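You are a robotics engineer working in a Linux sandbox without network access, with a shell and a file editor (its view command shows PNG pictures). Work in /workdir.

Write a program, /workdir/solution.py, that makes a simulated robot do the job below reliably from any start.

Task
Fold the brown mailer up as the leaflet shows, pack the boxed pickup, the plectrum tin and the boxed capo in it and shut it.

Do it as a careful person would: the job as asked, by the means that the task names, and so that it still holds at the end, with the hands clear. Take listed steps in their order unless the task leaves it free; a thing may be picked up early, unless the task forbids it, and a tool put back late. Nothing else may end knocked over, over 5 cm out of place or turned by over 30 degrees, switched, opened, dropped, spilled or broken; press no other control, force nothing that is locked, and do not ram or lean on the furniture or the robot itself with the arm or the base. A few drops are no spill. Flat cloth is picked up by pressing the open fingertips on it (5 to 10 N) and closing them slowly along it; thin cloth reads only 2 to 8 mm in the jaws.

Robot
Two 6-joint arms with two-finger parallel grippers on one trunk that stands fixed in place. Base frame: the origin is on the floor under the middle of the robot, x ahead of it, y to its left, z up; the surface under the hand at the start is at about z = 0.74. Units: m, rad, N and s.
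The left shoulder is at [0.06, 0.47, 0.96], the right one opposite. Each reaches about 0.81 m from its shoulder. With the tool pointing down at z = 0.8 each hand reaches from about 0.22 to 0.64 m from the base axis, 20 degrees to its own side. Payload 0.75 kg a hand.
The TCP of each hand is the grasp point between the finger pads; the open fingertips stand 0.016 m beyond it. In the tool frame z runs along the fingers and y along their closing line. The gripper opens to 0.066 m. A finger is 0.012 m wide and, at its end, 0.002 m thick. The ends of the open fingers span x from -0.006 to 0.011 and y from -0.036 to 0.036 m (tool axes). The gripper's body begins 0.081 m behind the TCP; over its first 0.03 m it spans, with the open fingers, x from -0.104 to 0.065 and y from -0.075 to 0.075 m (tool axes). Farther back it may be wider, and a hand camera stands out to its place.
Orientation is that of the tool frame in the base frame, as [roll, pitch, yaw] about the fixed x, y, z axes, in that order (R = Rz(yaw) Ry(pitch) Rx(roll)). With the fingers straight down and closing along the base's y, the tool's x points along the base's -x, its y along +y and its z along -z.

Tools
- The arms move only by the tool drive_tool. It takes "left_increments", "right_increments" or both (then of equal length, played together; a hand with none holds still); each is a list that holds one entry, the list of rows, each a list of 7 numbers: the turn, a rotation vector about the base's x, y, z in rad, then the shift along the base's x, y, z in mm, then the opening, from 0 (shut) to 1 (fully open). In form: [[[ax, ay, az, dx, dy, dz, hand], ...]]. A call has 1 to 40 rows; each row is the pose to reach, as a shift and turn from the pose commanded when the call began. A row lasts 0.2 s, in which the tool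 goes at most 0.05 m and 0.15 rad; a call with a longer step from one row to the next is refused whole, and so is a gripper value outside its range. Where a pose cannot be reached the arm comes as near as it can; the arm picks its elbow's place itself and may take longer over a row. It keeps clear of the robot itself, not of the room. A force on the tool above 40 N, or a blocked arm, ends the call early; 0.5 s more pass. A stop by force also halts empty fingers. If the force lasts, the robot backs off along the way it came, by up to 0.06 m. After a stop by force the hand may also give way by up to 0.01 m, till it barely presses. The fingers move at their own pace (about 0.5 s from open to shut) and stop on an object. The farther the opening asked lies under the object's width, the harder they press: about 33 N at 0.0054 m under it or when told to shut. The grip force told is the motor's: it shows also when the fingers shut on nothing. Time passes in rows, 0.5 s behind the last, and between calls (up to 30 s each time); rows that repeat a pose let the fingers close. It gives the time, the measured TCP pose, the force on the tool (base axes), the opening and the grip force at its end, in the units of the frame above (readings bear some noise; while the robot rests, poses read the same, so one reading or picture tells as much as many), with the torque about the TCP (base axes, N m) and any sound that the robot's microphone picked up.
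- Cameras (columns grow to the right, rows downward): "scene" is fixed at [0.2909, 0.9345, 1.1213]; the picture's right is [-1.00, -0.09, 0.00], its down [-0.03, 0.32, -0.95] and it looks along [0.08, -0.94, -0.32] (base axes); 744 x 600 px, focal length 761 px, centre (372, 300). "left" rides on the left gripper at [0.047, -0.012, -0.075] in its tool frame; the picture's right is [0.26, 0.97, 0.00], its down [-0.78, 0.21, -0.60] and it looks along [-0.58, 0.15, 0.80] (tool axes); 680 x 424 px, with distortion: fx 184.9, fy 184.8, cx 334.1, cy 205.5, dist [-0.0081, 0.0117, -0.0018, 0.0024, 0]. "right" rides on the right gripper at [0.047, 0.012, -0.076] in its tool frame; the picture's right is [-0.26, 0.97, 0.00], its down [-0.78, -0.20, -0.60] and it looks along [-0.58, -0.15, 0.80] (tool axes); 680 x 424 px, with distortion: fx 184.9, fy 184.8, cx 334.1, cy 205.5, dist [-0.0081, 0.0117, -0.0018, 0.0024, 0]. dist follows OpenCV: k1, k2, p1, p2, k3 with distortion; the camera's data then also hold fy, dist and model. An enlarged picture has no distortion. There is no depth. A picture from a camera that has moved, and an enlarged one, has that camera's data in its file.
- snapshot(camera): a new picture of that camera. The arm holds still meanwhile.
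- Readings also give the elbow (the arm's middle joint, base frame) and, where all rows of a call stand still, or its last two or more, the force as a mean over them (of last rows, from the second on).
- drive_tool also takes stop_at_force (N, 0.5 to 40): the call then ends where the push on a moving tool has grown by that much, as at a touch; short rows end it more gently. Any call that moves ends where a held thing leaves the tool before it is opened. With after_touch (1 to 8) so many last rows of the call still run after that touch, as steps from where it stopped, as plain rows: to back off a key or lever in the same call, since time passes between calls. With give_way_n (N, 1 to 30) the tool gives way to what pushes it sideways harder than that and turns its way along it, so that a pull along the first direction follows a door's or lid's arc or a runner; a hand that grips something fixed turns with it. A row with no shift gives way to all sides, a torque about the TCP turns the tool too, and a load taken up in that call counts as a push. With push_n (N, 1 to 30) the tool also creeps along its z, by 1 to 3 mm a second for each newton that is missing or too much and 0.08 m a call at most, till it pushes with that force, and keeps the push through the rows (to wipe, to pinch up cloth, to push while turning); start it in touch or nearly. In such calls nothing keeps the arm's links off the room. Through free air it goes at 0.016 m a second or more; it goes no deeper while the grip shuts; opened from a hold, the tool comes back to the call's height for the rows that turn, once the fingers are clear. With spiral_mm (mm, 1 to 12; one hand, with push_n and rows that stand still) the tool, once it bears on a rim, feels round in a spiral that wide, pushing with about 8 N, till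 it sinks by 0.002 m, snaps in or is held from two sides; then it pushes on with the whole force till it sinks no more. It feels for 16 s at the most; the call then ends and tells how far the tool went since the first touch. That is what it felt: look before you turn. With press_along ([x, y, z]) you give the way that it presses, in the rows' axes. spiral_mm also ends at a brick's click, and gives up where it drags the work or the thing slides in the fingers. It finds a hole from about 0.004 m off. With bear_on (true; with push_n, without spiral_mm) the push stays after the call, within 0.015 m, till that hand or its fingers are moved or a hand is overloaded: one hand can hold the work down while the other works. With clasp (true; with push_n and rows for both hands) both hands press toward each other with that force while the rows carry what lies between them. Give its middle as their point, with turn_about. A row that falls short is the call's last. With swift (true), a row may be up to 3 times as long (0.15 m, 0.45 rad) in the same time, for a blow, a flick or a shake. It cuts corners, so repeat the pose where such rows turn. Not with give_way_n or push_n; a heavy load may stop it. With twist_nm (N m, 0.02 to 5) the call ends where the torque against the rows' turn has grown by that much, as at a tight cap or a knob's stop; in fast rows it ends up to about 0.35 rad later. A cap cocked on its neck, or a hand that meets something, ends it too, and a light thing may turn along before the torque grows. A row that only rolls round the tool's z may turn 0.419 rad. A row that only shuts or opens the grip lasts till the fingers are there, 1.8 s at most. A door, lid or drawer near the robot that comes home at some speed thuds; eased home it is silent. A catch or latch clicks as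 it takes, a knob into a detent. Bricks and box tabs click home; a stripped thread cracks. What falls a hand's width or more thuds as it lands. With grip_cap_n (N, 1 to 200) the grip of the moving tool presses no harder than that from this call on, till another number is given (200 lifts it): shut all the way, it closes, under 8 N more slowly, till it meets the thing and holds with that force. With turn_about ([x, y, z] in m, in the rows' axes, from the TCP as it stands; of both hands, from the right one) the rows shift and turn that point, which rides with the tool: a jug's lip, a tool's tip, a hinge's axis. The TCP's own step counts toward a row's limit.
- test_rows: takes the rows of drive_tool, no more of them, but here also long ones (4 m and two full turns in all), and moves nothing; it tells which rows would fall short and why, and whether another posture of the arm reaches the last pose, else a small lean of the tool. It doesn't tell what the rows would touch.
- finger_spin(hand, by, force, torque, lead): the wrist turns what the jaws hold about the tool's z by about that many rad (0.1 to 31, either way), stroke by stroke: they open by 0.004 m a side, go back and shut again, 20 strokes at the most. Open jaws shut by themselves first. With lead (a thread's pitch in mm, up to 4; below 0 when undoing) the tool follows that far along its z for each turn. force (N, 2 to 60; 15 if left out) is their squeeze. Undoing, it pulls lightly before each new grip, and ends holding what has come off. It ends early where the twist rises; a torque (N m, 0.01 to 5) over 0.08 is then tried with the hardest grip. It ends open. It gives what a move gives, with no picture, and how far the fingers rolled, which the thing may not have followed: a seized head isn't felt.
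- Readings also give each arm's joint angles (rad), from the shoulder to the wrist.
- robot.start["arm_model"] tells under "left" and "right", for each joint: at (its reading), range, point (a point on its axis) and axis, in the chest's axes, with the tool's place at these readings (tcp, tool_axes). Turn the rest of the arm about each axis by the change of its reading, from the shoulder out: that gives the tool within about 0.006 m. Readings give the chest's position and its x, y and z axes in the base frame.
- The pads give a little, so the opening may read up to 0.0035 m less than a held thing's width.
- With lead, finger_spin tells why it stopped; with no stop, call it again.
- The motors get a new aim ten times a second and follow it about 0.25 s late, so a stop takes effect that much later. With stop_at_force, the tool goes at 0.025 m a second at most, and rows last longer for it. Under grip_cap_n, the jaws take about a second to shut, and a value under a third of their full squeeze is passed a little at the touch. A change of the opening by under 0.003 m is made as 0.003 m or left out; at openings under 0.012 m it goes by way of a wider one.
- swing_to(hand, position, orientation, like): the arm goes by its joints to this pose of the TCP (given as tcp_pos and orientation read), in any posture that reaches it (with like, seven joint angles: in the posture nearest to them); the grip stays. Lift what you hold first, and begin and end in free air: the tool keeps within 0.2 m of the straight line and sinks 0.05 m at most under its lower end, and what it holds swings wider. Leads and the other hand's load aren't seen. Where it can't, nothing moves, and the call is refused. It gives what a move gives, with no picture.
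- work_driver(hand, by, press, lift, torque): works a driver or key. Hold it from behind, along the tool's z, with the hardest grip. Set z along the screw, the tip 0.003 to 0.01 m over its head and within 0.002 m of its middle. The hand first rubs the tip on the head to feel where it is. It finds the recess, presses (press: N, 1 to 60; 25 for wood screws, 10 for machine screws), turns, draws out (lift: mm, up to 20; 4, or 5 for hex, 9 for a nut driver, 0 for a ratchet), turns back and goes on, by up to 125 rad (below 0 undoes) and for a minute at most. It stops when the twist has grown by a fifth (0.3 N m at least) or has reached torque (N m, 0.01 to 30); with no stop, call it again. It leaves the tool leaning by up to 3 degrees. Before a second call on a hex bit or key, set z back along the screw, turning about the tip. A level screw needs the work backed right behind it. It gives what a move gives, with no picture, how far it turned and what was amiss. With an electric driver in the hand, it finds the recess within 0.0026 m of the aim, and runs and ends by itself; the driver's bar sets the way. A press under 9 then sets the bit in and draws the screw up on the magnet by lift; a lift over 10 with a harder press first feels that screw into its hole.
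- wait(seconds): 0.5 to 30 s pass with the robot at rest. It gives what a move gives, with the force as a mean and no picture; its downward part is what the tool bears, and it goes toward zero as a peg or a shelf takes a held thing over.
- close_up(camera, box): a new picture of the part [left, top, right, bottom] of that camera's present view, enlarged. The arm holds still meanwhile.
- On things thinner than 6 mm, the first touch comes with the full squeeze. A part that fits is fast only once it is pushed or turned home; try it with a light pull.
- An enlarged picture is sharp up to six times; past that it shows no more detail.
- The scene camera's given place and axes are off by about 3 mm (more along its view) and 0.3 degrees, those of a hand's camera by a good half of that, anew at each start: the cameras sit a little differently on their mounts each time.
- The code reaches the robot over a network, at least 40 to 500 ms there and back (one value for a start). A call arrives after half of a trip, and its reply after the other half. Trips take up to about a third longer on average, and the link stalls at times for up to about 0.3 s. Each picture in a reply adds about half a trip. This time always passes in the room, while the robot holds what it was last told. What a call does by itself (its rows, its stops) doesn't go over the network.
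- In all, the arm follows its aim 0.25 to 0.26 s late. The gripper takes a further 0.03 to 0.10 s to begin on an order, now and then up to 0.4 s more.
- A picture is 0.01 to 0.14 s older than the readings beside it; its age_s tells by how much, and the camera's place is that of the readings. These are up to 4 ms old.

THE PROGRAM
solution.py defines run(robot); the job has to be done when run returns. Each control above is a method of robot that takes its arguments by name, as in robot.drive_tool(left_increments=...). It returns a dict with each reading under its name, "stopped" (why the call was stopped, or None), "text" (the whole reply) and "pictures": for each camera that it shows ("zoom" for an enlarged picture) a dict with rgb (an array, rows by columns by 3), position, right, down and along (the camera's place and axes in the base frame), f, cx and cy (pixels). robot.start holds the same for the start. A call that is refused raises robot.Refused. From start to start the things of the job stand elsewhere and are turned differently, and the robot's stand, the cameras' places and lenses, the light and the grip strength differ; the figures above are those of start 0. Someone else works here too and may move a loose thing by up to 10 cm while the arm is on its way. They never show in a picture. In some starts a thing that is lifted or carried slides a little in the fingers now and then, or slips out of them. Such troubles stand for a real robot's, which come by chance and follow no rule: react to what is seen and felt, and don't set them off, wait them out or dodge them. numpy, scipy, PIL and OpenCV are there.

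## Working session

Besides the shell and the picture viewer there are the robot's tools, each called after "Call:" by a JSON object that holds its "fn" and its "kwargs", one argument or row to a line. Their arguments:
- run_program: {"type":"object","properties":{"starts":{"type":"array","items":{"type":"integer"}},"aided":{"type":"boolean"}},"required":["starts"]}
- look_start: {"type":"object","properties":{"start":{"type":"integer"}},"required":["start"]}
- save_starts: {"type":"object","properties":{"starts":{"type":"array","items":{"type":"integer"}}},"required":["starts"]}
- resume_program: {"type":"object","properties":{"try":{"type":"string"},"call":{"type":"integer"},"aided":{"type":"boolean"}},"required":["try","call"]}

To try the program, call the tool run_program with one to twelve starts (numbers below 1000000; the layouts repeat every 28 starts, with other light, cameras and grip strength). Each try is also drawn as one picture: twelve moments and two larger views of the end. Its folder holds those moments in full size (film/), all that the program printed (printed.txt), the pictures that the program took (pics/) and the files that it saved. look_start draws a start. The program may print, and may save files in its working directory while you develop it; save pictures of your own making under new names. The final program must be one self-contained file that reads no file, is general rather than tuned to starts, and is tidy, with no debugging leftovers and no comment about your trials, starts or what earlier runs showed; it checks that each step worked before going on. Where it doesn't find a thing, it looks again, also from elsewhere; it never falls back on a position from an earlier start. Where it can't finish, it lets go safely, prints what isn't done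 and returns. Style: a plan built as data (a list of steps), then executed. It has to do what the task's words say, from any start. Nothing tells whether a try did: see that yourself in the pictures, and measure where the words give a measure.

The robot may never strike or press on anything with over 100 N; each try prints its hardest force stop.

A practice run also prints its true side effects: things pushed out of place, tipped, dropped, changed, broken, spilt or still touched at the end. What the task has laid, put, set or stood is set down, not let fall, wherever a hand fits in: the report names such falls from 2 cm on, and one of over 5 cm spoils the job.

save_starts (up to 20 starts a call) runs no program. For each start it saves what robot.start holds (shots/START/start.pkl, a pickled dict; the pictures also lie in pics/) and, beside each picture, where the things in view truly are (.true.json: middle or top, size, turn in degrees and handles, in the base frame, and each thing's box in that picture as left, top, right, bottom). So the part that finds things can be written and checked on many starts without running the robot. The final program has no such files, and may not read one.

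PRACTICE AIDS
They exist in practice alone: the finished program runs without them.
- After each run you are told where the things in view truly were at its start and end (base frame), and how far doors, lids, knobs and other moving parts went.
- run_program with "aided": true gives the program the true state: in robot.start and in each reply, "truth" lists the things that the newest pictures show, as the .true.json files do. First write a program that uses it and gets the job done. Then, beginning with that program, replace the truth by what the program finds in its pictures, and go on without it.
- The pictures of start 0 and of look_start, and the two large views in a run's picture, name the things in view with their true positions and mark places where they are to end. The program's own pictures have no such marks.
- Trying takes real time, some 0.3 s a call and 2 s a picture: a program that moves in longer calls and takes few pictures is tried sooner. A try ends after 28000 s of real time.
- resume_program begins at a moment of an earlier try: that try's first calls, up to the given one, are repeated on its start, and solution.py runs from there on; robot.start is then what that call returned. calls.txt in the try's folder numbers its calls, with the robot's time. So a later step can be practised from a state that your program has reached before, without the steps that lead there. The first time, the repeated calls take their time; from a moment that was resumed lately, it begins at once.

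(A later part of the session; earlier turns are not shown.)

```bash
cd /workdir && cat src/d_room.py src/f_job.py
```

```text
# ------------------------------------------------------------------ keeping clear

Block = namedtuple("Block", "rot centre half")
FURNITURE = [Block(np.eye(3), vec(400, 0, TABLE - 100), vec(900, 1200, 100)),
             Block(np.eye(3), vec(-20, 0, 633), vec(200, 1200, 200)),
             Block(rot_y(0.35), vec(780, 120, 830), vec(90, 420, 190))]

# Balls (x, y, z, radius; tool axes) that enclose the gripper's body and one finger when shut.
BODY_BALLS = np.array([(x, y, -96, 25) for x in (-14, 14) for y in (-55, -20, 20, 55)]
                      + [(50, 0, -86, 23), (-62, 0, -106, 26), (-102, 0, -127, 33),
                         (0, 0, -135, 38), (0, 0, -190, 42)], float)
FINGER_BALLS = np.array([(2, 1, 11, 5), (2, 3, 0, 7), (2, 6, -15, 10), (2, 10, -35, 14),
                         (2, 14, -60, 19)], float)
PANEL_LOW = np.array([(*panel.outline.min(axis=0), -CARD / 2) for panel in PANELS.values()])
PANEL_HIGH = np.array([(*panel.outline.max(axis=0), CARD / 2) for panel in PANELS.values()])


def balls(arm, q, gap):
    """Rows (x, y, z, radius) of balls around the fingers (the first ten), the hand and the arm."""
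    pos, rot, _, points = arm.chain(q + arm.offset)
    finger = FINGER_BALLS + vec(0, gap / 2, 0, 0)
    hand = np.concatenate([finger, finger * vec(1, -1, 1, 1), BODY_BALLS])
    t = np.linspace(0, 1, 6)[:, None]
    links = [points[3] + t * (points[2] - points[3]), points[2] + t * (points[1] - points[2])]
    return np.column_stack([np.concatenate([pos + hand[:, :3] @ rot.T] + links),
                            np.concatenate([hand[:, 3], np.full(12, 42.0)])])


def stack(blocks):
    return Block(*map(np.array, zip(*blocks)))


def from_blocks(spheres, blocks):
    """For each ball, its distance from the nearest of some stacked blocks."""
    local = np.abs((spheres[None, :, :3] - blocks.centre[:, None]) @ blocks.rot)
    return (np.linalg.norm(np.maximum(local - blocks.half[:, None], 0), axis=2).min(axis=0)
            - spheres[:, 3])


def from_balls(spheres, others):
    return (cdist(spheres[:, :3], others[:, :3]) - others[:, 3]).min(axis=1) - spheres[:, 3] - 10


def panel_blocks(mailer):
    rots, shifts = mailer.frames()
    centres = carry((rots, shifts), np.arange(len(NAMES)), (PANEL_LOW + PANEL_HIGH) / 2)
    return list(map(Block, rots, centres, (PANEL_HIGH - PANEL_LOW) / 2))


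class Room:
    """What one arm has to keep clear of: blocks, and the other arm where it stands."""

    def __init__(self, arm, other, blocks):
        self.arm, self.blocks = arm, stack(blocks)
        self.other = balls(other, other.goal, other.way.gap)

    def clearance(self, q, gap):
        spheres = balls(self.arm, q, gap)
        return min(from_blocks(spheres, self.blocks).min(), from_balls(spheres, self.other).min())

    def passable(self, a, b, gap, margin):
        """Whether the straight way from one posture to another keeps a margin all along."""
        length, t = np.abs(b - a) @ vec(650, 650, 520, 240, 240, 110) + 1, 0.0
        ends = [min(self.clearance(q, gap) - 2, margin) for q in (a, b)]
        while t < 1:
            needed = min(margin, ends[0] + t * length / 8, ends[1] + (1 - t) * length / 8)
            spare = self.clearance(a + t * (b - a), gap) - needed
            if spare < 0:
                return False
            t += max(spare, 12) / length
        return True

    def route(self, start, goal, gap, margin=22):
        """Postures that lead from one posture to another."""
        if self.passable(start, goal, gap, margin):
            return [goal]
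        random, trees = np.random.default_rng(0), ([[start]], [[goal]])
        for attempt in range(1500):
            grown, facing = trees[attempt % 2], trees[1 - attempt % 2]
            branch = grown[random.integers(len(grown)) if random.random() < 0.5 else 0]
            pull = random.random() * 0.7
            q = (branch[-1] * (1 - pull) + facing[0][0] * pull
                 + random.normal(vec(0, -0.5, -0.2, 0, 0, 0), 1) * random.uniform(0.08, 0.4))
            q = np.clip(q, *self.arm.limits)
            if (abs(q[4]) < 0.2 or self.clearance(q, gap) < margin + 5
                    or not self.passable(branch[-1], q, gap, margin)):
                continue
            grown.append(branch + [q])
            for other in sorted(facing, key=lambda path: np.abs(path[-1] - q).sum())[:2]:
                if self.passable(q, other[-1], gap, margin):
                    path = grown[-1] + other[::-1]
                    return (path[::-1] if attempt % 2 else path)[1:]
        raise Failed(f"no free way for the {self.arm.name} arm")
# ------------------------------------------------------------------ moving and looking

PARKED = vec(0, -0.3, 1.3, 0, 1.9, 0)
PLACE = {"x": 30.0, "y": 30.0, "yaw": 10.0}


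class Job:
    """The robot, and what it knows of the things on the table."""

    def __init__(self, robot):
        self.robot, self.rig = robot, Rig(robot)
        self.arms = self.rig.arms
        self.cameras = {name: View(robot.start["pictures"][name], arm)
                        for name, arm in self.arms.items()}
        self.random = np.random.default_rng(1)
        self.mailer = None
        self.things = {}

    def room(self, name):
        blocks = FURNITURE + list(self.things.values())
        if self.mailer:
            blocks += panel_blocks(self.mailer)
        return Room(self.arms[name], self.arms[OTHER[name]], blocks)

    def travel(self, name, q, gap=JAWS, rest=2):
        arm = self.arms[name]
        route = self.room(name).route(arm.goal, q, max(gap, arm.way.gap))
        arm.bias = np.zeros(6)
        self.rig.play({name: arm.jointwise(route, gap)}, rest)

    def park(self, name):
        if np.abs(self.arms[name].goal - PARKED).max() > 0.01:
            self.travel(name, PARKED, rest=0)

    def snap(self, name):
        return View(self.robot.snapshot(camera=name)["pictures"][name], self.arms[name])

    def view_from(self, name, q):
        self.travel(name, q, rest=3)
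        return self.snap(name)

    def viewpoints(self, name, target, distances, scatter, count):
        """Free postures in which a hand's camera faces a target."""
        arm, room, found = self.arms[name], self.room(name), []
        for _ in range(count * 25):
            azimuth, closing = self.random.uniform(0, 360, 2)
            rot = attitude(azimuth, self.random.uniform(0, 50), closing)
            eye = (target + self.random.normal(0, scatter, 3) * vec(1, 1, 0)
                   - rot[:, 2] * self.random.uniform(*distances))
            q = arm.solve(Way(eye + rot @ (TIP - self.cameras[name].mount[0]), rot))
            if (q is not None and q[4] > 0.4 and abs(q[3]) < 1.7 and abs(q[5]) < 2.8
                    and q[2] > 0.5 and room.clearance(q, JAWS) > 40):
                found.append(q)
                if len(found) == count:
                    break
        return found

    def overview(self, name, x, y):
        side = SIDES[name]
        return self.view_from(name, self.arms[name].solve(
            Way(vec(x, y, 990), attitude(90 * side, 20, 90))))


def park_both(job):
    for name in SIDES:
        job.rig.swing(name, PARKED)


def survey(job):
    """Find the flat blank, and learn from views of it where both hands truly are."""
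    views = [job.overview("left", 300, 200)]
    score, job.mailer = find_blank(views)
    if score < 0.45:
        raise Failed("the mailer is not in view")
    arms = list(job.arms.values())
    job.mailer = fit(views, job.mailer, PLACE, (24, 18, 14, 10, 7, 5), arms)
    for name, side in SIDES.items():
        options = [q for q in job.viewpoints(name, job.mailer.point(40, 40 * side - 20, 0),
                                             (180, 280), 50, 90)
                   if job.cameras[name].imagined(q).edges(job.mailer)[3].sum() > 170]
        taken = [max(options, key=lambda q: job.arms[name].tip(q)[0][2])]
        while len(taken) < 8:
            taken.append(max(options, key=lambda q: min(
                np.linalg.norm((q - other) * vec(2, 2, 2, 1.3, 1.3, 0.6)) for other in taken)))
        while taken:
            q = taken.pop(0)
            views.append(job.view_from(name, q))
            job.arms[name].camera_shift = camera_shift([v for v in views if v.arm.name == name])
            job.mailer = fit(views, job.mailer, PLACE, (24, 16, 10, 6, 4, 3), arms)
            taken.sort(key=lambda other: np.abs(other - q).max())
        job.park(name)
    for arm in arms:
        arm.way = Way(*arm.tip(arm.goal), JAWS)
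    good, total = agreement(views, job.mailer)
    if good < 0.75 * total:
        raise Failed("the views of the blank do not agree")
```

```bash
cd /workdir && cat src/g_stroke.py src/h_fold.py dev/hook.py dev/x.py dev/t4.py dev/build.sh
```

```text
# ------------------------------------------------------------------ strokes

# One moment of a stroke: the hand's way point, and the mailer as it should then be.
Moment = namedtuple("Moment", "way mailer")
HALF_ROLL = np.diag([-1.0, -1.0, 1.0])


def at(mailer, place, rot, gap=0.0, finger=0, force=(0, 0, 0)):
    """A moment with the fingertips, or that of one finger, at a place; all in the mailer's axes."""
    rot = mailer.rot @ rot
    pos = mailer.point(*place) - rot[:, 1] * finger * gap / 2
    return Moment(Way(pos, rot, gap, mailer.rot @ vec(*force)), mailer)


def about_u(angle):
    return rot_x(np.radians(angle))


def about_v(angle):
    return rot_y(np.radians(angle))


def about_w(angle):
    return rot_z(np.radians(angle))


def rate(job, name, stroke, others, enough=-1000):
    """How much room (mm) an arm has all along a stroke, and the balls that it sweeps."""
    arm, postures = job.arms[name], []
    for moment in stroke:
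        q = arm.solve(moment.way)
        if q is None or (postures and np.abs(q - postures[-1]).max() > 1.3):
            return -1000, None
        postures.append(q)
    postures = np.array(postures)
    worst = 120 * min((postures - arm.limits[0]).min(), (arm.limits[1] - postures).min(),
                      (postures[:, 2].min() - arm.crook - 0.13) * 0.6)
    around, swept = stack(FURNITURE[1:] + list(job.things.values())), []
    for q, (way, mailer) in zip(postures, stroke):
        if worst < enough:
            return worst, None
        spheres = balls(arm, q, way.gap)
        below = stack(FURNITURE[:1] + panel_blocks(mailer))
        worst = min(worst, from_blocks(spheres, around).min() + 5, from_balls(spheres, others).min(),
                    from_blocks(spheres[2 * len(FINGER_BALLS):], below).min() + 5)
        swept.append(spheres)
    return worst, np.concatenate(swept)


Choice = namedtuple("Choice", "score name stroke swept")


def choices(job, name, strokes, others=None, ample=15):
    """The strokes that an arm has room for, best first; earlier ones are preferred."""
    arm, other = job.arms[name], job.arms[OTHER[name]]
    others = balls(other, other.goal, other.way.gap) if others is None else others
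    found, best = [], 0
    for rank, stroke in enumerate(strokes):
        rolled = [Moment(way._replace(rot=way.rot @ HALF_ROLL), mailer) for way, mailer in stroke]
        for option in (stroke, rolled):
            room, swept = rate(job, name, option, others, 0)
            if room >= 0:
                score = min(room, ample) - 0.3 * rank - abs(arm.solve(option[0].way)[5])
                found.append(Choice(score, name, option, swept))
                best = max(best, score)
        if best > ample - 0.3 * rank - 2:
            break
    return sorted(found, key=lambda choice: -choice.score)


def best_stroke(job, name, strokes):
    for choice in choices(job, name, strokes):
        return choice.stroke
    raise Failed(f"no room for the {name} hand")


def begin_stroke(job, name, stroke):
    job.travel(name, job.arms[name].solve(stroke[0].way), stroke[0].way.gap)
    job.rig.trim(name)


def carry_on(job, name, moments, speed=50, **options):
    job.rig.follow(name, [moment.way for moment in moments], speed, **options)
    job.mailer = moments[-1].mailer


def perform(job, name, strokes, speed=50):
    stroke = best_stroke(job, name, strokes)
    begin_stroke(job, name, stroke)
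    carry_on(job, name, stroke[1:], speed)


def holds(mailer, name, places, later):
    """Ways to press the mailer down at one of some places, while it takes some later shapes."""
    side = SIDES[name]
    for lean, (u, v), azimuth, across in itertools.product(
            (30, 45, 15, 55), places, (100, 130, 70), (1, 0)):
        rot = mailer.rot.T @ attitude(azimuth * side, lean, azimuth * side + 90 * across)
        moments = [at(mailer, (u, v, height), rot, 30.0 * across, force=(0, 0, -force))
                   for height, force in ((30, 0), (CARD, 0), (CARD, 13))]
        yield moments + [Moment(moments[-1].way, shape) for shape in later]


def team_up(job, tasks):
    """Of tasks (hand, strokes, places to hold at), the best stroke with a hold for the other hand."""
    best = (-np.inf, None, None)
    for rank, (name, strokes, places) in enumerate(tasks):
        parked = balls(job.arms[OTHER[name]], PARKED, JAWS)
        for work in choices(job, name, strokes, parked)[:3]:
            shapes = [moment.mailer for moment in work.stroke[::-4]]
            for hold in choices(job, OTHER[name], holds(job.mailer, OTHER[name], places, shapes),
                                work.swept)[:1]:
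                best = max(best, (min(work.score, hold.score + 4) - rank, work, hold),
                           key=lambda entry: entry[0])
            if best[0] > 8:
                return best[1:]
    if best[1] is None:
        raise Failed("no room for both hands")
    return best[1:]


def take_hold(job, hold):
    begin_stroke(job, hold.name, hold.stroke)
    carry_on(job, hold.name, hold.stroke[1:3])


def let_go(job, name, rise=30):
    """Ease off, and draw the hand back along its fingers."""
    way = job.arms[name].way._replace(force=np.zeros(3))
    job.rig.follow(name, [way, way._replace(pos=way.pos - way.rot[:, 2] * rise)], rest=0)


def slide(job, name, x, y, yaw, place=(0, 0)):
    """Press the open fingers on the base and slide the mailer to another place."""
    m = job.mailer
    path = [m.but({key: m[key] + t * (goal - m[key]) for key, goal in zip(PLACE, (x, y, yaw))})
            for t in np.linspace(0, 1, 5)]

    def stroke(rot):
        return ([at(m, (*place, height), rot, JAWS) for height in (30, CARD)]
                + [at(there, (*place, CARD), rot, JAWS, force=(0, 0, -5)) for there in path])

    perform(job, name, (stroke(attitude(azimuth, lean, azimuth + 90)) for lean in (0, 15, 30)
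                        for azimuth in (180, 90 * SIDES[name])), speed=40)
    let_go(job, name)
# ------------------------------------------------------------------ folding

def wall_stroke(m, wall, v, lean, end):
    """One finger's flat side takes the top edge of the front or back wall up and over.

    A wall that still lies flat is taken up by friction, the finger pushing towards its crease.
    """
    out, start = (1 if wall == "back" else -1), m[wall]
    height = 68.3 if abs(v) > 95 else 70.7
    rot = about_v(10 * out) @ attitude(90, lean, 90 - 90 * out)
    corner = 5 * sind(abs(lean))

    def moment(angle, spare, depth, push=0.0, press=0.0):
        edge = vec(61.5 + height * cosd(angle), v, height * sind(angle) + CARD / 2)
        place = edge + vec(spare - depth * 0.18, 0, -depth)
        place[2] = max(place[2], corner)
        return at(m.but({wall: angle}), place * vec(out, 1, 1), rot, 32.0, 1,
                  (-out * push * cosd(angle), 0, -push * sind(angle) - press))

    if start < 10:
        stroke = [moment(start, 7, -25), moment(start, 7, 20), moment(start, 7, 20, 0, 2),
                  moment(start, 0, 20, 2, 2), moment(start, 0, 20, 6, 1)]
        stroke += [moment(angle, 0, 1 - corner, push) for angle, push in ((15, 6), (30, 4), (45, 1))]
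        start = 45
    else:
        stroke = [moment(start, 3, -25), moment(start, 7, 10), moment(start, -1, 10)]
    for angle in np.linspace(start, end, int((end - start) / 13) + 2)[1:]:
        spare = -1 if angle < 80 else -1 + 14 * max(0, np.tan(np.radians(angle - 80)))
        stroke.append(moment(angle, spare, 14))
    return stroke


def wall_tasks(m, wall):
    if wall == "back":
        right_side = [(-35, -75), (-35, -45), (-35, -125)]
        full = [(name, [wall_stroke(m, wall, 111 * side, lean * side, 112) for lean in (45, 38, 52)],
                 [(u, -v * side) for u, v in right_side] if m[wall] < 10 else
                 [(u, v * side) for u in (-25, 15) for v in (-60, -78, 0)])
                for name, side in SIDES.items()]
        if m[wall] >= 10:
            return full
        return full + [("left", [wall_stroke(m, wall, -111, lean, 50) for lean in (0, -15, 15, 30)],
                        right_side)]
    return [(name, [wall_stroke(m, wall, v, lean * side, 112) for lean in (20, 0, 35, 48)],
             [(25, v - 25 * side), (25, v - 50 * side)])
            for name, side, v in (("left", 1, -30), ("right", -1, -60), ("left", 1, 30))]
import pickle, os, time, traceback
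np.set_printoptions(precision=1, suppress=True, linewidth=200)
SHORT = {"front wall": "front", "back wall": "back", "lid": "lid", "tuck flap": "tuck"}
for _s in SIDES:
    SHORT.update({_s + " inner wall": _s + " inner", _s + " wall top": _s + " top", _s + " outer wall": _s + " outer",
                  _s + " front ear": _s + " front ear", _s + " back ear": _s + " back ear", _s + " lid wing": _s + " wing"})
def abbr(k): return ''.join(w[0] for w in k.split()).upper() if ' ' in k else k
def mstr(m): return ' '.join('%s=%.0f' % (abbr(k), v) for k, v in m.items() if abs(v) >= 1.5)
class Proxy:
    def __init__(s, robot, n=0):
        s.r = robot; s.n = n; s.start = robot.start; s.Refused = robot.Refused; s.true = {}; s.items = {}; s.fresh = set(); s.t = 0; s.note(robot.start)
    def note(s, r):
        s.t = r.get('time_s', s.t)
        for t in r.get('truth') or []:
            n = t['name']
            if n == 'brown mailer':
                s.true.update(x=t['centre'][0] * 1000, y=t['centre'][1] * 1000, yaw=(t['yaw'] + 270) % 360 - 180, z=t['centre'][2] * 1000 - 741, tilt=t['tilt']); s.fresh |= {'x', 'y', 'yaw', 'z', 'tilt'}
            elif 'now' in t:
                k = SHORT.get(n[13:], n); s.true[k] = t['now']; s.fresh.add(k)
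            else: s.items[n] = t
    def __getattr__(s, k):
        f = getattr(s.r, k)
        def g(**kw):
            s.n += 1; r = f(**kw); s.fresh = set(); s.note(r)
            if r.get('stopped'): print('  STOP', s.n, r['stopped'])
            for w in ('click', 'thud', 'crack', 'sound', 'heard'):
                if w in r['text']:
                    print('  SOUND', s.n, [l for l in r['text'].split('\n') if w in l], {a: b for a, b in r.items() if 'sound' in a or 'hear' in a}); break
            return r
        return g
def cp(job, label):
    d = dict(arms={n: {k: (tuple(v) if k == 'way' else v) for k, v in a.__dict__.items()} for n, a in job.arms.items()},
             mailer=job.mailer and dict(job.mailer), things={k: tuple(v) for k, v in job.things.items()}, true=job.robot.true, items=job.robot.items, pics=job.pics0,
             extra={k: v for k, v in job.__dict__.items() if k not in ('robot', 'rig', 'arms', 'cameras', 'mailer', 'things', 'pics0')})
    pickle.dump(d, open('cp_%d.pkl' % job.robot.n, 'wb')); print('== CP', job.robot.n, label, 't=%.0f' % job.robot.t)
def begin(robot):
    if not RESUME:
        job = Job(Proxy(robot)); job.pics0 = {k: v for k, v in robot.start.items() if k != 'truth'}; return job
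    d = pickle.load(open('/workdir/runs/%s/cp_%d.pkl' % RESUME, 'rb'))
    p = Proxy(robot, RESUME[1]); p.start = d['pics']; p.true = d['true']; p.items = d['items']; job = Job(p); job.pics0 = d['pics']
    for n, a in job.arms.items(): a.__dict__.update(d['arms'][n]); a.way = Way(*a.way)
    job.mailer = d['mailer'] and Mailer(d['mailer']); job.things = {k: Block(*v) for k, v in d['things'].items()}; job.__dict__.update(d['extra'])
    return job
def zoom(job, tag='', uvw=(0, 0, 50), size=420, adopt=False):
    p = job.pics0['pictures']['scene']; d = job.mailer.point(*uvw) / 1000 - p['position']; z = d @ p['along']
    x = p['f'] * (d @ p['right']) / z + p['cx']; y = p['f'] * (d @ p['down']) / z + p['cy']; h = min(size / 2000 * p['f'] / z, 299)
    x = np.clip(x, h * 1.24, 744 - h * 1.24); y = np.clip(y, h, 600 - h)
    job.robot.close_up(camera='scene', box=[int(x - h * 1.24), int(y - h), int(x + h * 1.24), int(y + h)])
    print(' ', job.robot.n, tag, 'T:', mstr({k: v for k, v in job.robot.true.items() if k in job.robot.fresh}))
    if adopt: adopt_truth(job)
def adopt_truth(job):
    job.mailer = job.mailer.but({k: v for k, v in job.robot.true.items() if k in job.mailer and k not in PLACE})
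def tips(job, name):
    a = job.arms[name]; p, r = a.tip(); M = job.mailer
    print('   ', name, 'tip', M.local(p), 'aim', M.local(a.way.pos), 'gap %.1f' % a.gap, 'F', np.array(job.rig.reply[name + '_contact_force']) @ M.rot)
def run(robot):
    job = begin(robot)
    try: experiment(job)
    except Exception: print(traceback.format_exc()[-900:])
    if HIDE: print(' ' * 1800)
HIDE = False
def W(job, uvw, az, lean, closing=None, gap=0., force=(0, 0, 0), finger=0):
    M = job.mailer; R = M.rot @ attitude(az, lean, az if closing is None else closing)
    low = -np.sign(R[2, 1]) if finger else 0
    return Way(M.point(*uvw) - R[:, 1] * low * finger * gap / 2, R, gap, M.rot @ vec(*force))
def goto(job, name, way):
    q = job.arms[name].solve(way)
    if q is None: raise Failed('unreach %s' % job.mailer.local(way.pos))
    job.travel(name, q, way.gap); job.rig.trim(name)
def ftip(job, name):
    a = job.arms[name]; p, r = a.tip(); M = job.mailer; low = -np.sign(r[2, 1])
    print('   ', name, 'finger', M.local(p + r[:, 1] * low * a.gap / 2), 'err', (p - a.way.pos) @ M.rot, 'gap %.1f' % a.gap, 'F', np.array(job.rig.reply[name + '_contact_force']) @ M.rot)
def hz(job, name, tag='', box=(200, 90, 470, 260)):
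    job.robot.close_up(camera=name, box=list(box))
    print(' ', job.robot.n, tag, 'T:', mstr({k: v for k, v in job.robot.true.items() if k in job.robot.fresh}))
def sync(job):
    "adopt truth incl. place, keeping the calibration's own offset"
    t = job.robot.true
    if not hasattr(job, 'gauge'): job.gauge = {k: job.mailer[k] - t[k] for k in PLACE}
    adopt_truth(job); job.mailer = job.mailer.but({k: t[k] + job.gauge[k] for k in PLACE})
def watch(job, name, moments, speed=50, cam=None, every=1):
    for i in range(0, len(moments), every):
        carry_on(job, name, moments[i:i + every], speed)
        a = job.arms[name]; print('    err', (a.tip()[0] - a.way.pos) @ job.mailer.rot, 'gap %.0f' % a.gap, end='')
        if cam == 'scene': zoom(job, '%d' % (i + every - 1))
        else:
            job.robot.snapshot(camera=cam or name); print(' ', job.robot.n, i + every - 1, 'T:', mstr({k: v for k, v in job.robot.true.items() if k in job.robot.fresh}))
def explain(job, name, stroke):
    arm, other = job.arms[name], job.arms[OTHER[name]]
    for roll in (np.eye(3), HALF_ROLL):
        print(' roll')
        for way, mailer in stroke:
            q = arm.solve(way._replace(rot=way.rot @ roll))
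            if q is None: print('   unreach', mailer.local(way.pos)); continue
            sp = balls(arm, q, way.gap); a = from_blocks(sp, stack(FURNITURE[1:] + list(job.things.values()))); b = from_blocks(sp, stack(FURNITURE[:1] + panel_blocks(mailer)))
            print('  ', mailer.local(way.pos).round(), np.round(q, 2).tolist(), 'around %.0f #%d card %.0f #%d' % (a.min(), a.argmin(), b[10:].min(), b[10:].argmin() + 10))
def offline(run, call):
    global RESUME
    RESUME = (run, call)
    class R: start = {}; Refused = Exception
    return begin(R)
def desc(job, c):
    w, m = c.stroke[min(2, len(c.stroke) - 1)]; z = -w.rot[:, 2] @ m.rot; y = w.rot[:, 1] @ m.rot; x = w.rot[:, 0] @ m.rot
    return '%s %.0f at %s lean %.0f az %.0f close %.0f cam %s' % (c.name, c.score, m.local(w.pos).round(), np.degrees(np.arccos(z[2])), np.degrees(np.arctan2(z[1], z[0])), np.degrees(np.arctan2(y[1], y[0])), x.round(1))
RESUME = ('011_start2',39)
def experiment(job):
    sync(job)
    for k in range(2):
        work,hold=team_up(job,wall_tasks(job.mailer,'back')); print(desc(job,work),'|',desc(job,hold))
        take_hold(job,hold); st=work.stroke
        begin_stroke(job,work.name,st)
        if job.mailer['back']<10: watch(job,work.name,st[1:5],25,every=4); st=st[4:]
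        watch(job,work.name,st[1:],40,every=3)
        zoom(job,'end'); let_go(job,work.name,50); zoom(job,'released'); job.robot.wait(seconds=20); zoom(job,'20 s'); sync(job)
        job.park(work.name); let_go(job,hold.name); job.park(hold.name); zoom(job,'free'); sync(job); cp(job,'back')
        if job.mailer['back']>80: break
import sys; sys.path.insert(0,'dev')
from sol import *
job=offline('011_start2',39); L=pickle.load(open('dev/layouts.pkl','rb'))
for s in range(28):
    job.things={k:Block(*v) for k,v in L[s].items() if k!='M'}
    for a in (0,25):
        job.mailer=Mailer(L[s]['M']).but({'back':a}); t=time.time()
        try: w,h=team_up(job,wall_tasks(job.mailer,'back')); print(s,a,desc(job,w)[:48],'|',desc(job,h)[:55],'%.1f'%(time.time()-t))
        except Failed as e: print(s,a,e,mstr(job.mailer))
#!/bin/sh
# build.sh [experiment files...] : concatenate src + extras into solution.py
cd /workdir
python3 - "$@" <<'P'
import sys,glob
parts=[open(f).read().rstrip('\n') for f in sorted(glob.glob('src/*.py'))+sys.argv[1:]]
s='\n\n\n'.join(p.lstrip('\n') for p in parts)+'\n'
open('solution.py','w').write(s); open('dev/sol.py','w').write(s)
compile(s,'solution.py','exec')
P
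```

```bash
cd /workdir && cat src/c_vision.py
```

```text
# ------------------------------------------------------------------ seeing the mailer

# What the open fingers hide in the left hand's picture; the right one's is its mirror image.
FINGER_OUTLINES = (
    [(-20, 105), (80, 130), (281, 131), (277, 170), (172, 350), (136, 371), (95, 430), (-20, 430)],
    [(396, 163), (546, 232), (700, 252), (700, 430), (458, 430), (419, 366), (381, 190)])


def chart_blank():
    """A map of the flat blank in millimetres, and samples along all its edges and creases."""
    chart, samples = np.full((480, 520), -1, np.int16), []
    for index, panel in enumerate(PANELS.values()):
        cv2.fillPoly(chart, [np.int32((panel.outline + CHART_ORIGIN)[:, ::-1].round())], index)
        for a, b in zip(panel.outline, np.roll(panel.outline, -1, axis=0)):
            count, along = int(np.linalg.norm(b - a) / 4), unit(b - a)
            samples += [(index, *(a + (b - a) * (k + 0.5) / count), 0, along[1], -along[0], 0)
                        for k in range(count)]
    samples = np.array(samples)
    return chart, samples[:, 0].astype(int), samples[:, 1:4], samples[:, 4:]


CHART_ORIGIN = vec(150, 260)
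CHART, EDGE_PANELS, EDGE_POINTS, EDGE_OUTWARD = chart_blank()


def dots(a, b):
    return np.sum(a * b, axis=-1)


def units(v):
    return v / (np.linalg.norm(v, axis=-1, keepdims=True) + 1e-9)


def carry(frames, panels, points):
    return np.einsum("nij,nj->ni", frames[0][panels], points) + frames[1][panels]


def cast(frames, eye, rays):
    """For each ray, the first panel that it meets (or -1), and after how many of its lengths."""
    origins = np.einsum("pji,pj->pi", frames[0], eye - frames[1])[:, None]
    rays = rays @ frames[0]
    reach = -origins[..., 2] / np.where(np.abs(rays[..., 2]) < 1e-9, 1e-9, rays[..., 2])
    cells = origins[..., :2] + reach[..., None] * rays[..., :2] + CHART_ORIGIN + 0.5
    cells = np.clip(cells, 0, np.array(CHART.shape) - 1).astype(int)
    hit = (CHART[cells[..., 0], cells[..., 1]] == np.arange(len(NAMES))[:, None]) & (reach > 0)
    reach = np.where(hit, reach, np.inf)
    return np.where(hit.any(axis=0), reach.argmin(axis=0), -1), reach.min(axis=0)


class View:
    """A picture from a hand's camera."""

    def __init__(self, picture, arm):
        self.arm, self.joints = arm, arm.joints
        pos, rot = arm.chain(arm.joints)[:2]
        axes = np.stack([picture[key] for key in ("right", "down", "along")], axis=1)
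        self.mount = ((np.array(picture["position"]) * 1000 - pos) @ rot, rot.T @ axes)
        self.focus = vec(picture["f"], picture["fy"])
        self.centre = vec(picture["cx"], picture["cy"]) - 0.5
        self.lens = picture["dist"]
        self.rgb = cv2.GaussianBlur(picture["rgb"].astype(np.float32), (0, 0), 0.8)
        self.light = self.rgb.sum(axis=2) + 10
        self.tint = (self.rgb[..., 0] - self.rgb[..., 2]) / self.light
        free = np.pad(np.ones((self.light.shape[0] - 4, self.light.shape[1] - 4), np.float32), 2)
        for outline in map(np.array, FINGER_OUTLINES):
            if arm.name == "right":
                outline[:, 0] = 668 - outline[:, 0]
            cv2.fillPoly(free, [np.int32(outline)], 0)
        self.free, self.usable = free, free * (self.light > 85)

    def imagined(self, q):
        """The same camera with the arm in another posture."""
        view = copy.copy(self)
        view.joints, view.usable = q, self.free
        return view

    def pose(self):
        pos, rot = self.arm.chain(self.joints + self.arm.offset)[:2]
        return pos + rot @ (self.mount[0] + self.arm.camera_shift), rot @ self.mount[1]

    def project(self, points):
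        eye, axes = self.pose()
        local = (points - eye) @ axes
        flat = np.clip(local[..., :2] / np.maximum(local[..., 2:], 1e-3), -3, 3)
        x, y, r2 = flat[..., 0], flat[..., 1], dots(flat, flat)
        k1, k2, p1, p2, k3 = self.lens
        gain = 1 + r2 * (k1 + r2 * (k2 + r2 * k3)) + 2 * (p1 * y + p2 * x)
        return (flat * gain[..., None] + r2[..., None] * vec(p2, p1)) * self.focus + self.centre

    def sample(self, image, pixels):
        """Values of one of this view's images at an array (rows, columns, 2) of pixels."""
        return cv2.remap(image, pixels.astype(np.float32), None, cv2.INTER_LINEAR)

    def edges(self, mailer):
        """Edges of the mailer that this view should show, and which of them are its outline."""
        frames, eye = mailer.frames(), self.pose()[0]
        sight = carry(frames, EDGE_PANELS, EDGE_POINTS) - eye
        seen = self.sample(self.usable, self.project(eye + sight)[None])[0] > 0.99
        seen[0] |= not seen.any()
        panels, points, sight = EDGE_PANELS[seen], EDGE_POINTS[seen], sight[seen]
        normal = frames[0][panels, :, 2]
        outward = np.einsum("nij,nj->ni", frames[0][panels], EDGE_OUTWARD[seen])
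        along = np.cross(normal, outward)
        across = units(np.cross(along, sight))
        across *= np.sign(dots(across, outward))[:, None]
        facing = -np.sign(dots(sight, normal))
        points[:, 2] = facing * CARD / 2 * (facing * dots(normal, across) > 0)
        distance = np.linalg.norm(sight, axis=1)
        (own, reach), (near, _), (far, far_reach) = (
            cast(frames, eye, sight + across * (distance * pixels / self.focus[0])[:, None])
            for pixels in (-1.5, 2.5, 6))
        shown = (own == panels) | ((own < 0) & (np.abs(dots(units(sight), normal)) < 0.3))
        outline = (near < 0) & (far < 0)
        contrast = (far >= 0) & (near >= 0) & (
            (np.abs(dots(frames[0][far, :, 2], normal)) < 0.85) | ((far_reach - 1) * distance > 25))
        keep = shown & (outline | contrast)
        pixels = self.project(eye + sight[keep])
        tangent = units(self.project(eye + (sight + along)[keep]) - pixels)
        normals = tangent[:, ::-1] * vec(1, -1)
        normals *= np.sign(dots(self.project(eye + (sight + across)[keep]) - pixels, normals))[:, None]
        return panels[keep], points[keep], normals, outline[keep]

    def matches(self, mailer, radius):
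        """For each such edge, the strongest one in the picture within radius pixels of it."""
        panels, points, normals, outline = self.edges(mailer)
        if not len(panels):
            return Matches(panels, points, normals, normals, np.zeros(0), np.zeros(0), outline)
        pixels = self.project(carry(mailer.frames(), panels, points))
        steps = np.arange(-radius - 1.5, radius + 1.6, 0.5)
        lines = pixels[:, None] + normals[:, None] * steps[:, None]
        tint, light, usable = (self.sample(image, lines)
                               for image in (self.tint, self.light, self.usable))
        strength = np.where(outline[:, None], (tint[:, :-6] - tint[:, 6:]) / 0.05,
                            np.abs(np.log((light[:, :-6] + 1) / (light[:, 6:] + 1))) / 0.1)
        strength *= (usable[:, :-6] > 0.99) & (usable[:, 6:] > 0.99) & (tint[:, :-6] > 0.12)
        best = (np.sqrt(np.maximum(strength, 0)) * (1 - 0.3 * (steps[3:-3] / radius) ** 2)).argmax(1)
        miss = steps[3:-3][best]
        found = (strength[np.arange(len(best)), best] > 1) & (np.abs(miss) < radius)
        return Matches(panels, points, normals, pixels + normals * miss[:, None], miss,
                       found * np.where(outline, 1.0, 0.6), outline)


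OFFSET_SPREAD = [0.02, 0.015, 0.02, 0.05, 0.03, 0.03]
Matches = namedtuple("Matches", "panels points normals targets miss weights outline")


def fit(views, mailer, spreads, radii=(14, 10, 7, 5, 3, 3), arms=()):
    """Move the named values of the mailer, and the arms' calibration, till its edges fit."""
    def apply(x):
        for arm, offset in zip(arms, x[len(spreads):].reshape(-1, 6)):
            arm.offset = offset
        return mailer.but(dict(zip(spreads, x)))

    def misses(x):
        frames = apply(x).frames()
        return np.concatenate([dots(view.project(carry(frames, m.panels, m.points)) - m.targets,
                                    m.normals) for view, m in zip(views, matches)])

    expected = np.concatenate([[mailer[key] for key in spreads], np.zeros(6 * len(arms))])
    scale = np.concatenate([list(spreads.values())] + [OFFSET_SPREAD] * len(arms))
    x = np.concatenate([expected[:len(spreads)]] + [arm.offset for arm in arms])
    for radius in radii:
        matches = [view.matches(apply(x), radius) for view in views]
        trust = np.concatenate([m.weights for m in matches])
        miss = misses(x)
        slopes = np.stack([(misses(x + step) - miss) * 1e3 for step in np.diag(scale) / 1e3], axis=1)
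        width, step = max(radius / 5, 0.7), np.zeros(len(x))
        for _ in range(8):
            weights = trust / (width ** 2 + (miss + slopes @ step) ** 2) / 8
            step = -np.linalg.solve(slopes.T * weights @ slopes + np.eye(len(x)),
                                    slopes.T @ (weights * miss) + (x - expected) / scale)
        x = x + step * scale
    return apply(x)


def agreement(views, mailer, names=NAMES, within=2.0):
    """How many outline samples of some panels lie on an edge, and how many are in view."""
    good = total = 0
    for view in views:
        m = view.matches(mailer, 4)
        chosen = m.outline & np.isin(m.panels, [NAMES.index(name) for name in names])
        good += np.sum(chosen & (m.weights > 0) & (np.abs(m.miss) <= within))
        total += np.sum(chosen)
    return good, total


TABLE_GRID = np.stack(np.meshgrid(np.arange(-100, 900, 4.0), np.arange(-400, 760, 4.0), [TABLE],
                                  indexing="ij"), axis=-1)[:, :, 0]


def find_blank(views):
    """The place of the flat blank on the table, roughly, and the share of it that was seen."""
    on_table = (TABLE_GRID[..., 0] > 185) & (TABLE_GRID[..., 0] < 700)
    evidence = np.zeros(on_table.shape, np.float32)
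    for view in views:
        pixels = view.project(TABLE_GRID)
        tint = view.sample(view.tint, pixels)
        usable = on_table & (view.sample(view.usable, pixels) > 0.99)
        plain = tint[usable & (tint > 0) & (tint < 0.32)]
        if len(plain) > 200:
            split = cv2.threshold(np.uint8(plain * 750), 0, 1, cv2.THRESH_OTSU)[0] / 750
            evidence += usable * np.clip((tint - np.clip(split, 0.1, 0.21)) / 0.04, -1, 1)
    evidence, best = np.clip(evidence, -1, 1), (0.0, None)
    cells = np.stack(np.mgrid[-85:86, -85:86], axis=-1) * 4.0
    for yaw in range(-180, 180, 4):
        local = cells @ rot_z(np.radians(yaw))[:2, :2] + CHART_ORIGIN
        shape = cv2.remap(np.float32(CHART >= 0), np.float32(local[..., ::-1]), None,
                          cv2.INTER_NEAREST)
        pattern = 2 * shape - cv2.dilate(shape, np.ones((15, 15), np.uint8))
        scores = cv2.filter2D(evidence, -1, pattern, borderType=cv2.BORDER_CONSTANT) / shape.sum()
        cell = np.unravel_index(scores.argmax(), scores.shape)
        if scores[cell] > best[0]:
            best = (scores[cell], flat_mailer(*TABLE_GRID[cell][:2], float(yaw)))
    return best


def camera_shift(views):
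    """How far a camera sits from its nominal place on the hand, told by the fingertips in view."""
    view = views[-1]
    light = np.percentile([other.light for other in views], 75, axis=0).astype(np.float32)
    pos, rot = view.arm.chain(view.joints + view.arm.offset)[:2]
    corners = np.array([(12.2, 37.5, 2), (8.8, 33, 16), (-1.2, 33, 16), (-4, 33, 2)])
    points, ahead, inside = [], [], []
    for mirror in (vec(1, 1, 1), vec(1, -1, 1)):
        for a, b in zip(corners * mirror, corners[1:] * mirror):
            for t in np.linspace(0.2, 0.8, 8):
                points.append(a + t * (b - a))
                ahead.append(points[-1] + unit(b - a))
                inside.append(vec(4, 35, 2) * mirror)

    def project(local, shift):
        return view.project(pos + (local + shift) @ rot.T)

    shift = np.zeros(3)
    for radius in (12, 8, 4, 3, 3):
        pixels = project(np.array(points), shift)
        normals = units(project(np.array(ahead), shift) - pixels)[:, ::-1] * vec(1, -1)
        normals *= np.sign(dots(pixels - project(np.array(inside), shift), normals))[:, None]
        steps = np.linspace(-radius, radius, 61)
        profile = view.sample(light, pixels[:, None] + normals[:, None] * steps[:, None])
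        dark, bright = profile.min(axis=1, keepdims=True), profile.max(axis=1, keepdims=True)
        level = np.clip((profile - dark) / (bright - dark + 1) * 2 - 0.5, 0, 1)
        miss = radius * (1 - 2 * level.mean(axis=1))
        weights = (bright[:, 0] > 1.6 * dark[:, 0]) * 1.0
        slopes = np.stack([dots(project(np.array(points), shift + step) - pixels, normals)
                           for step in np.eye(3)], axis=1)
        shift = shift + np.linalg.solve(slopes.T * weights @ slopes + np.eye(3) * 0.3,
                                        slopes.T @ (weights * miss))
    return view.arm.camera_shift - shift
```

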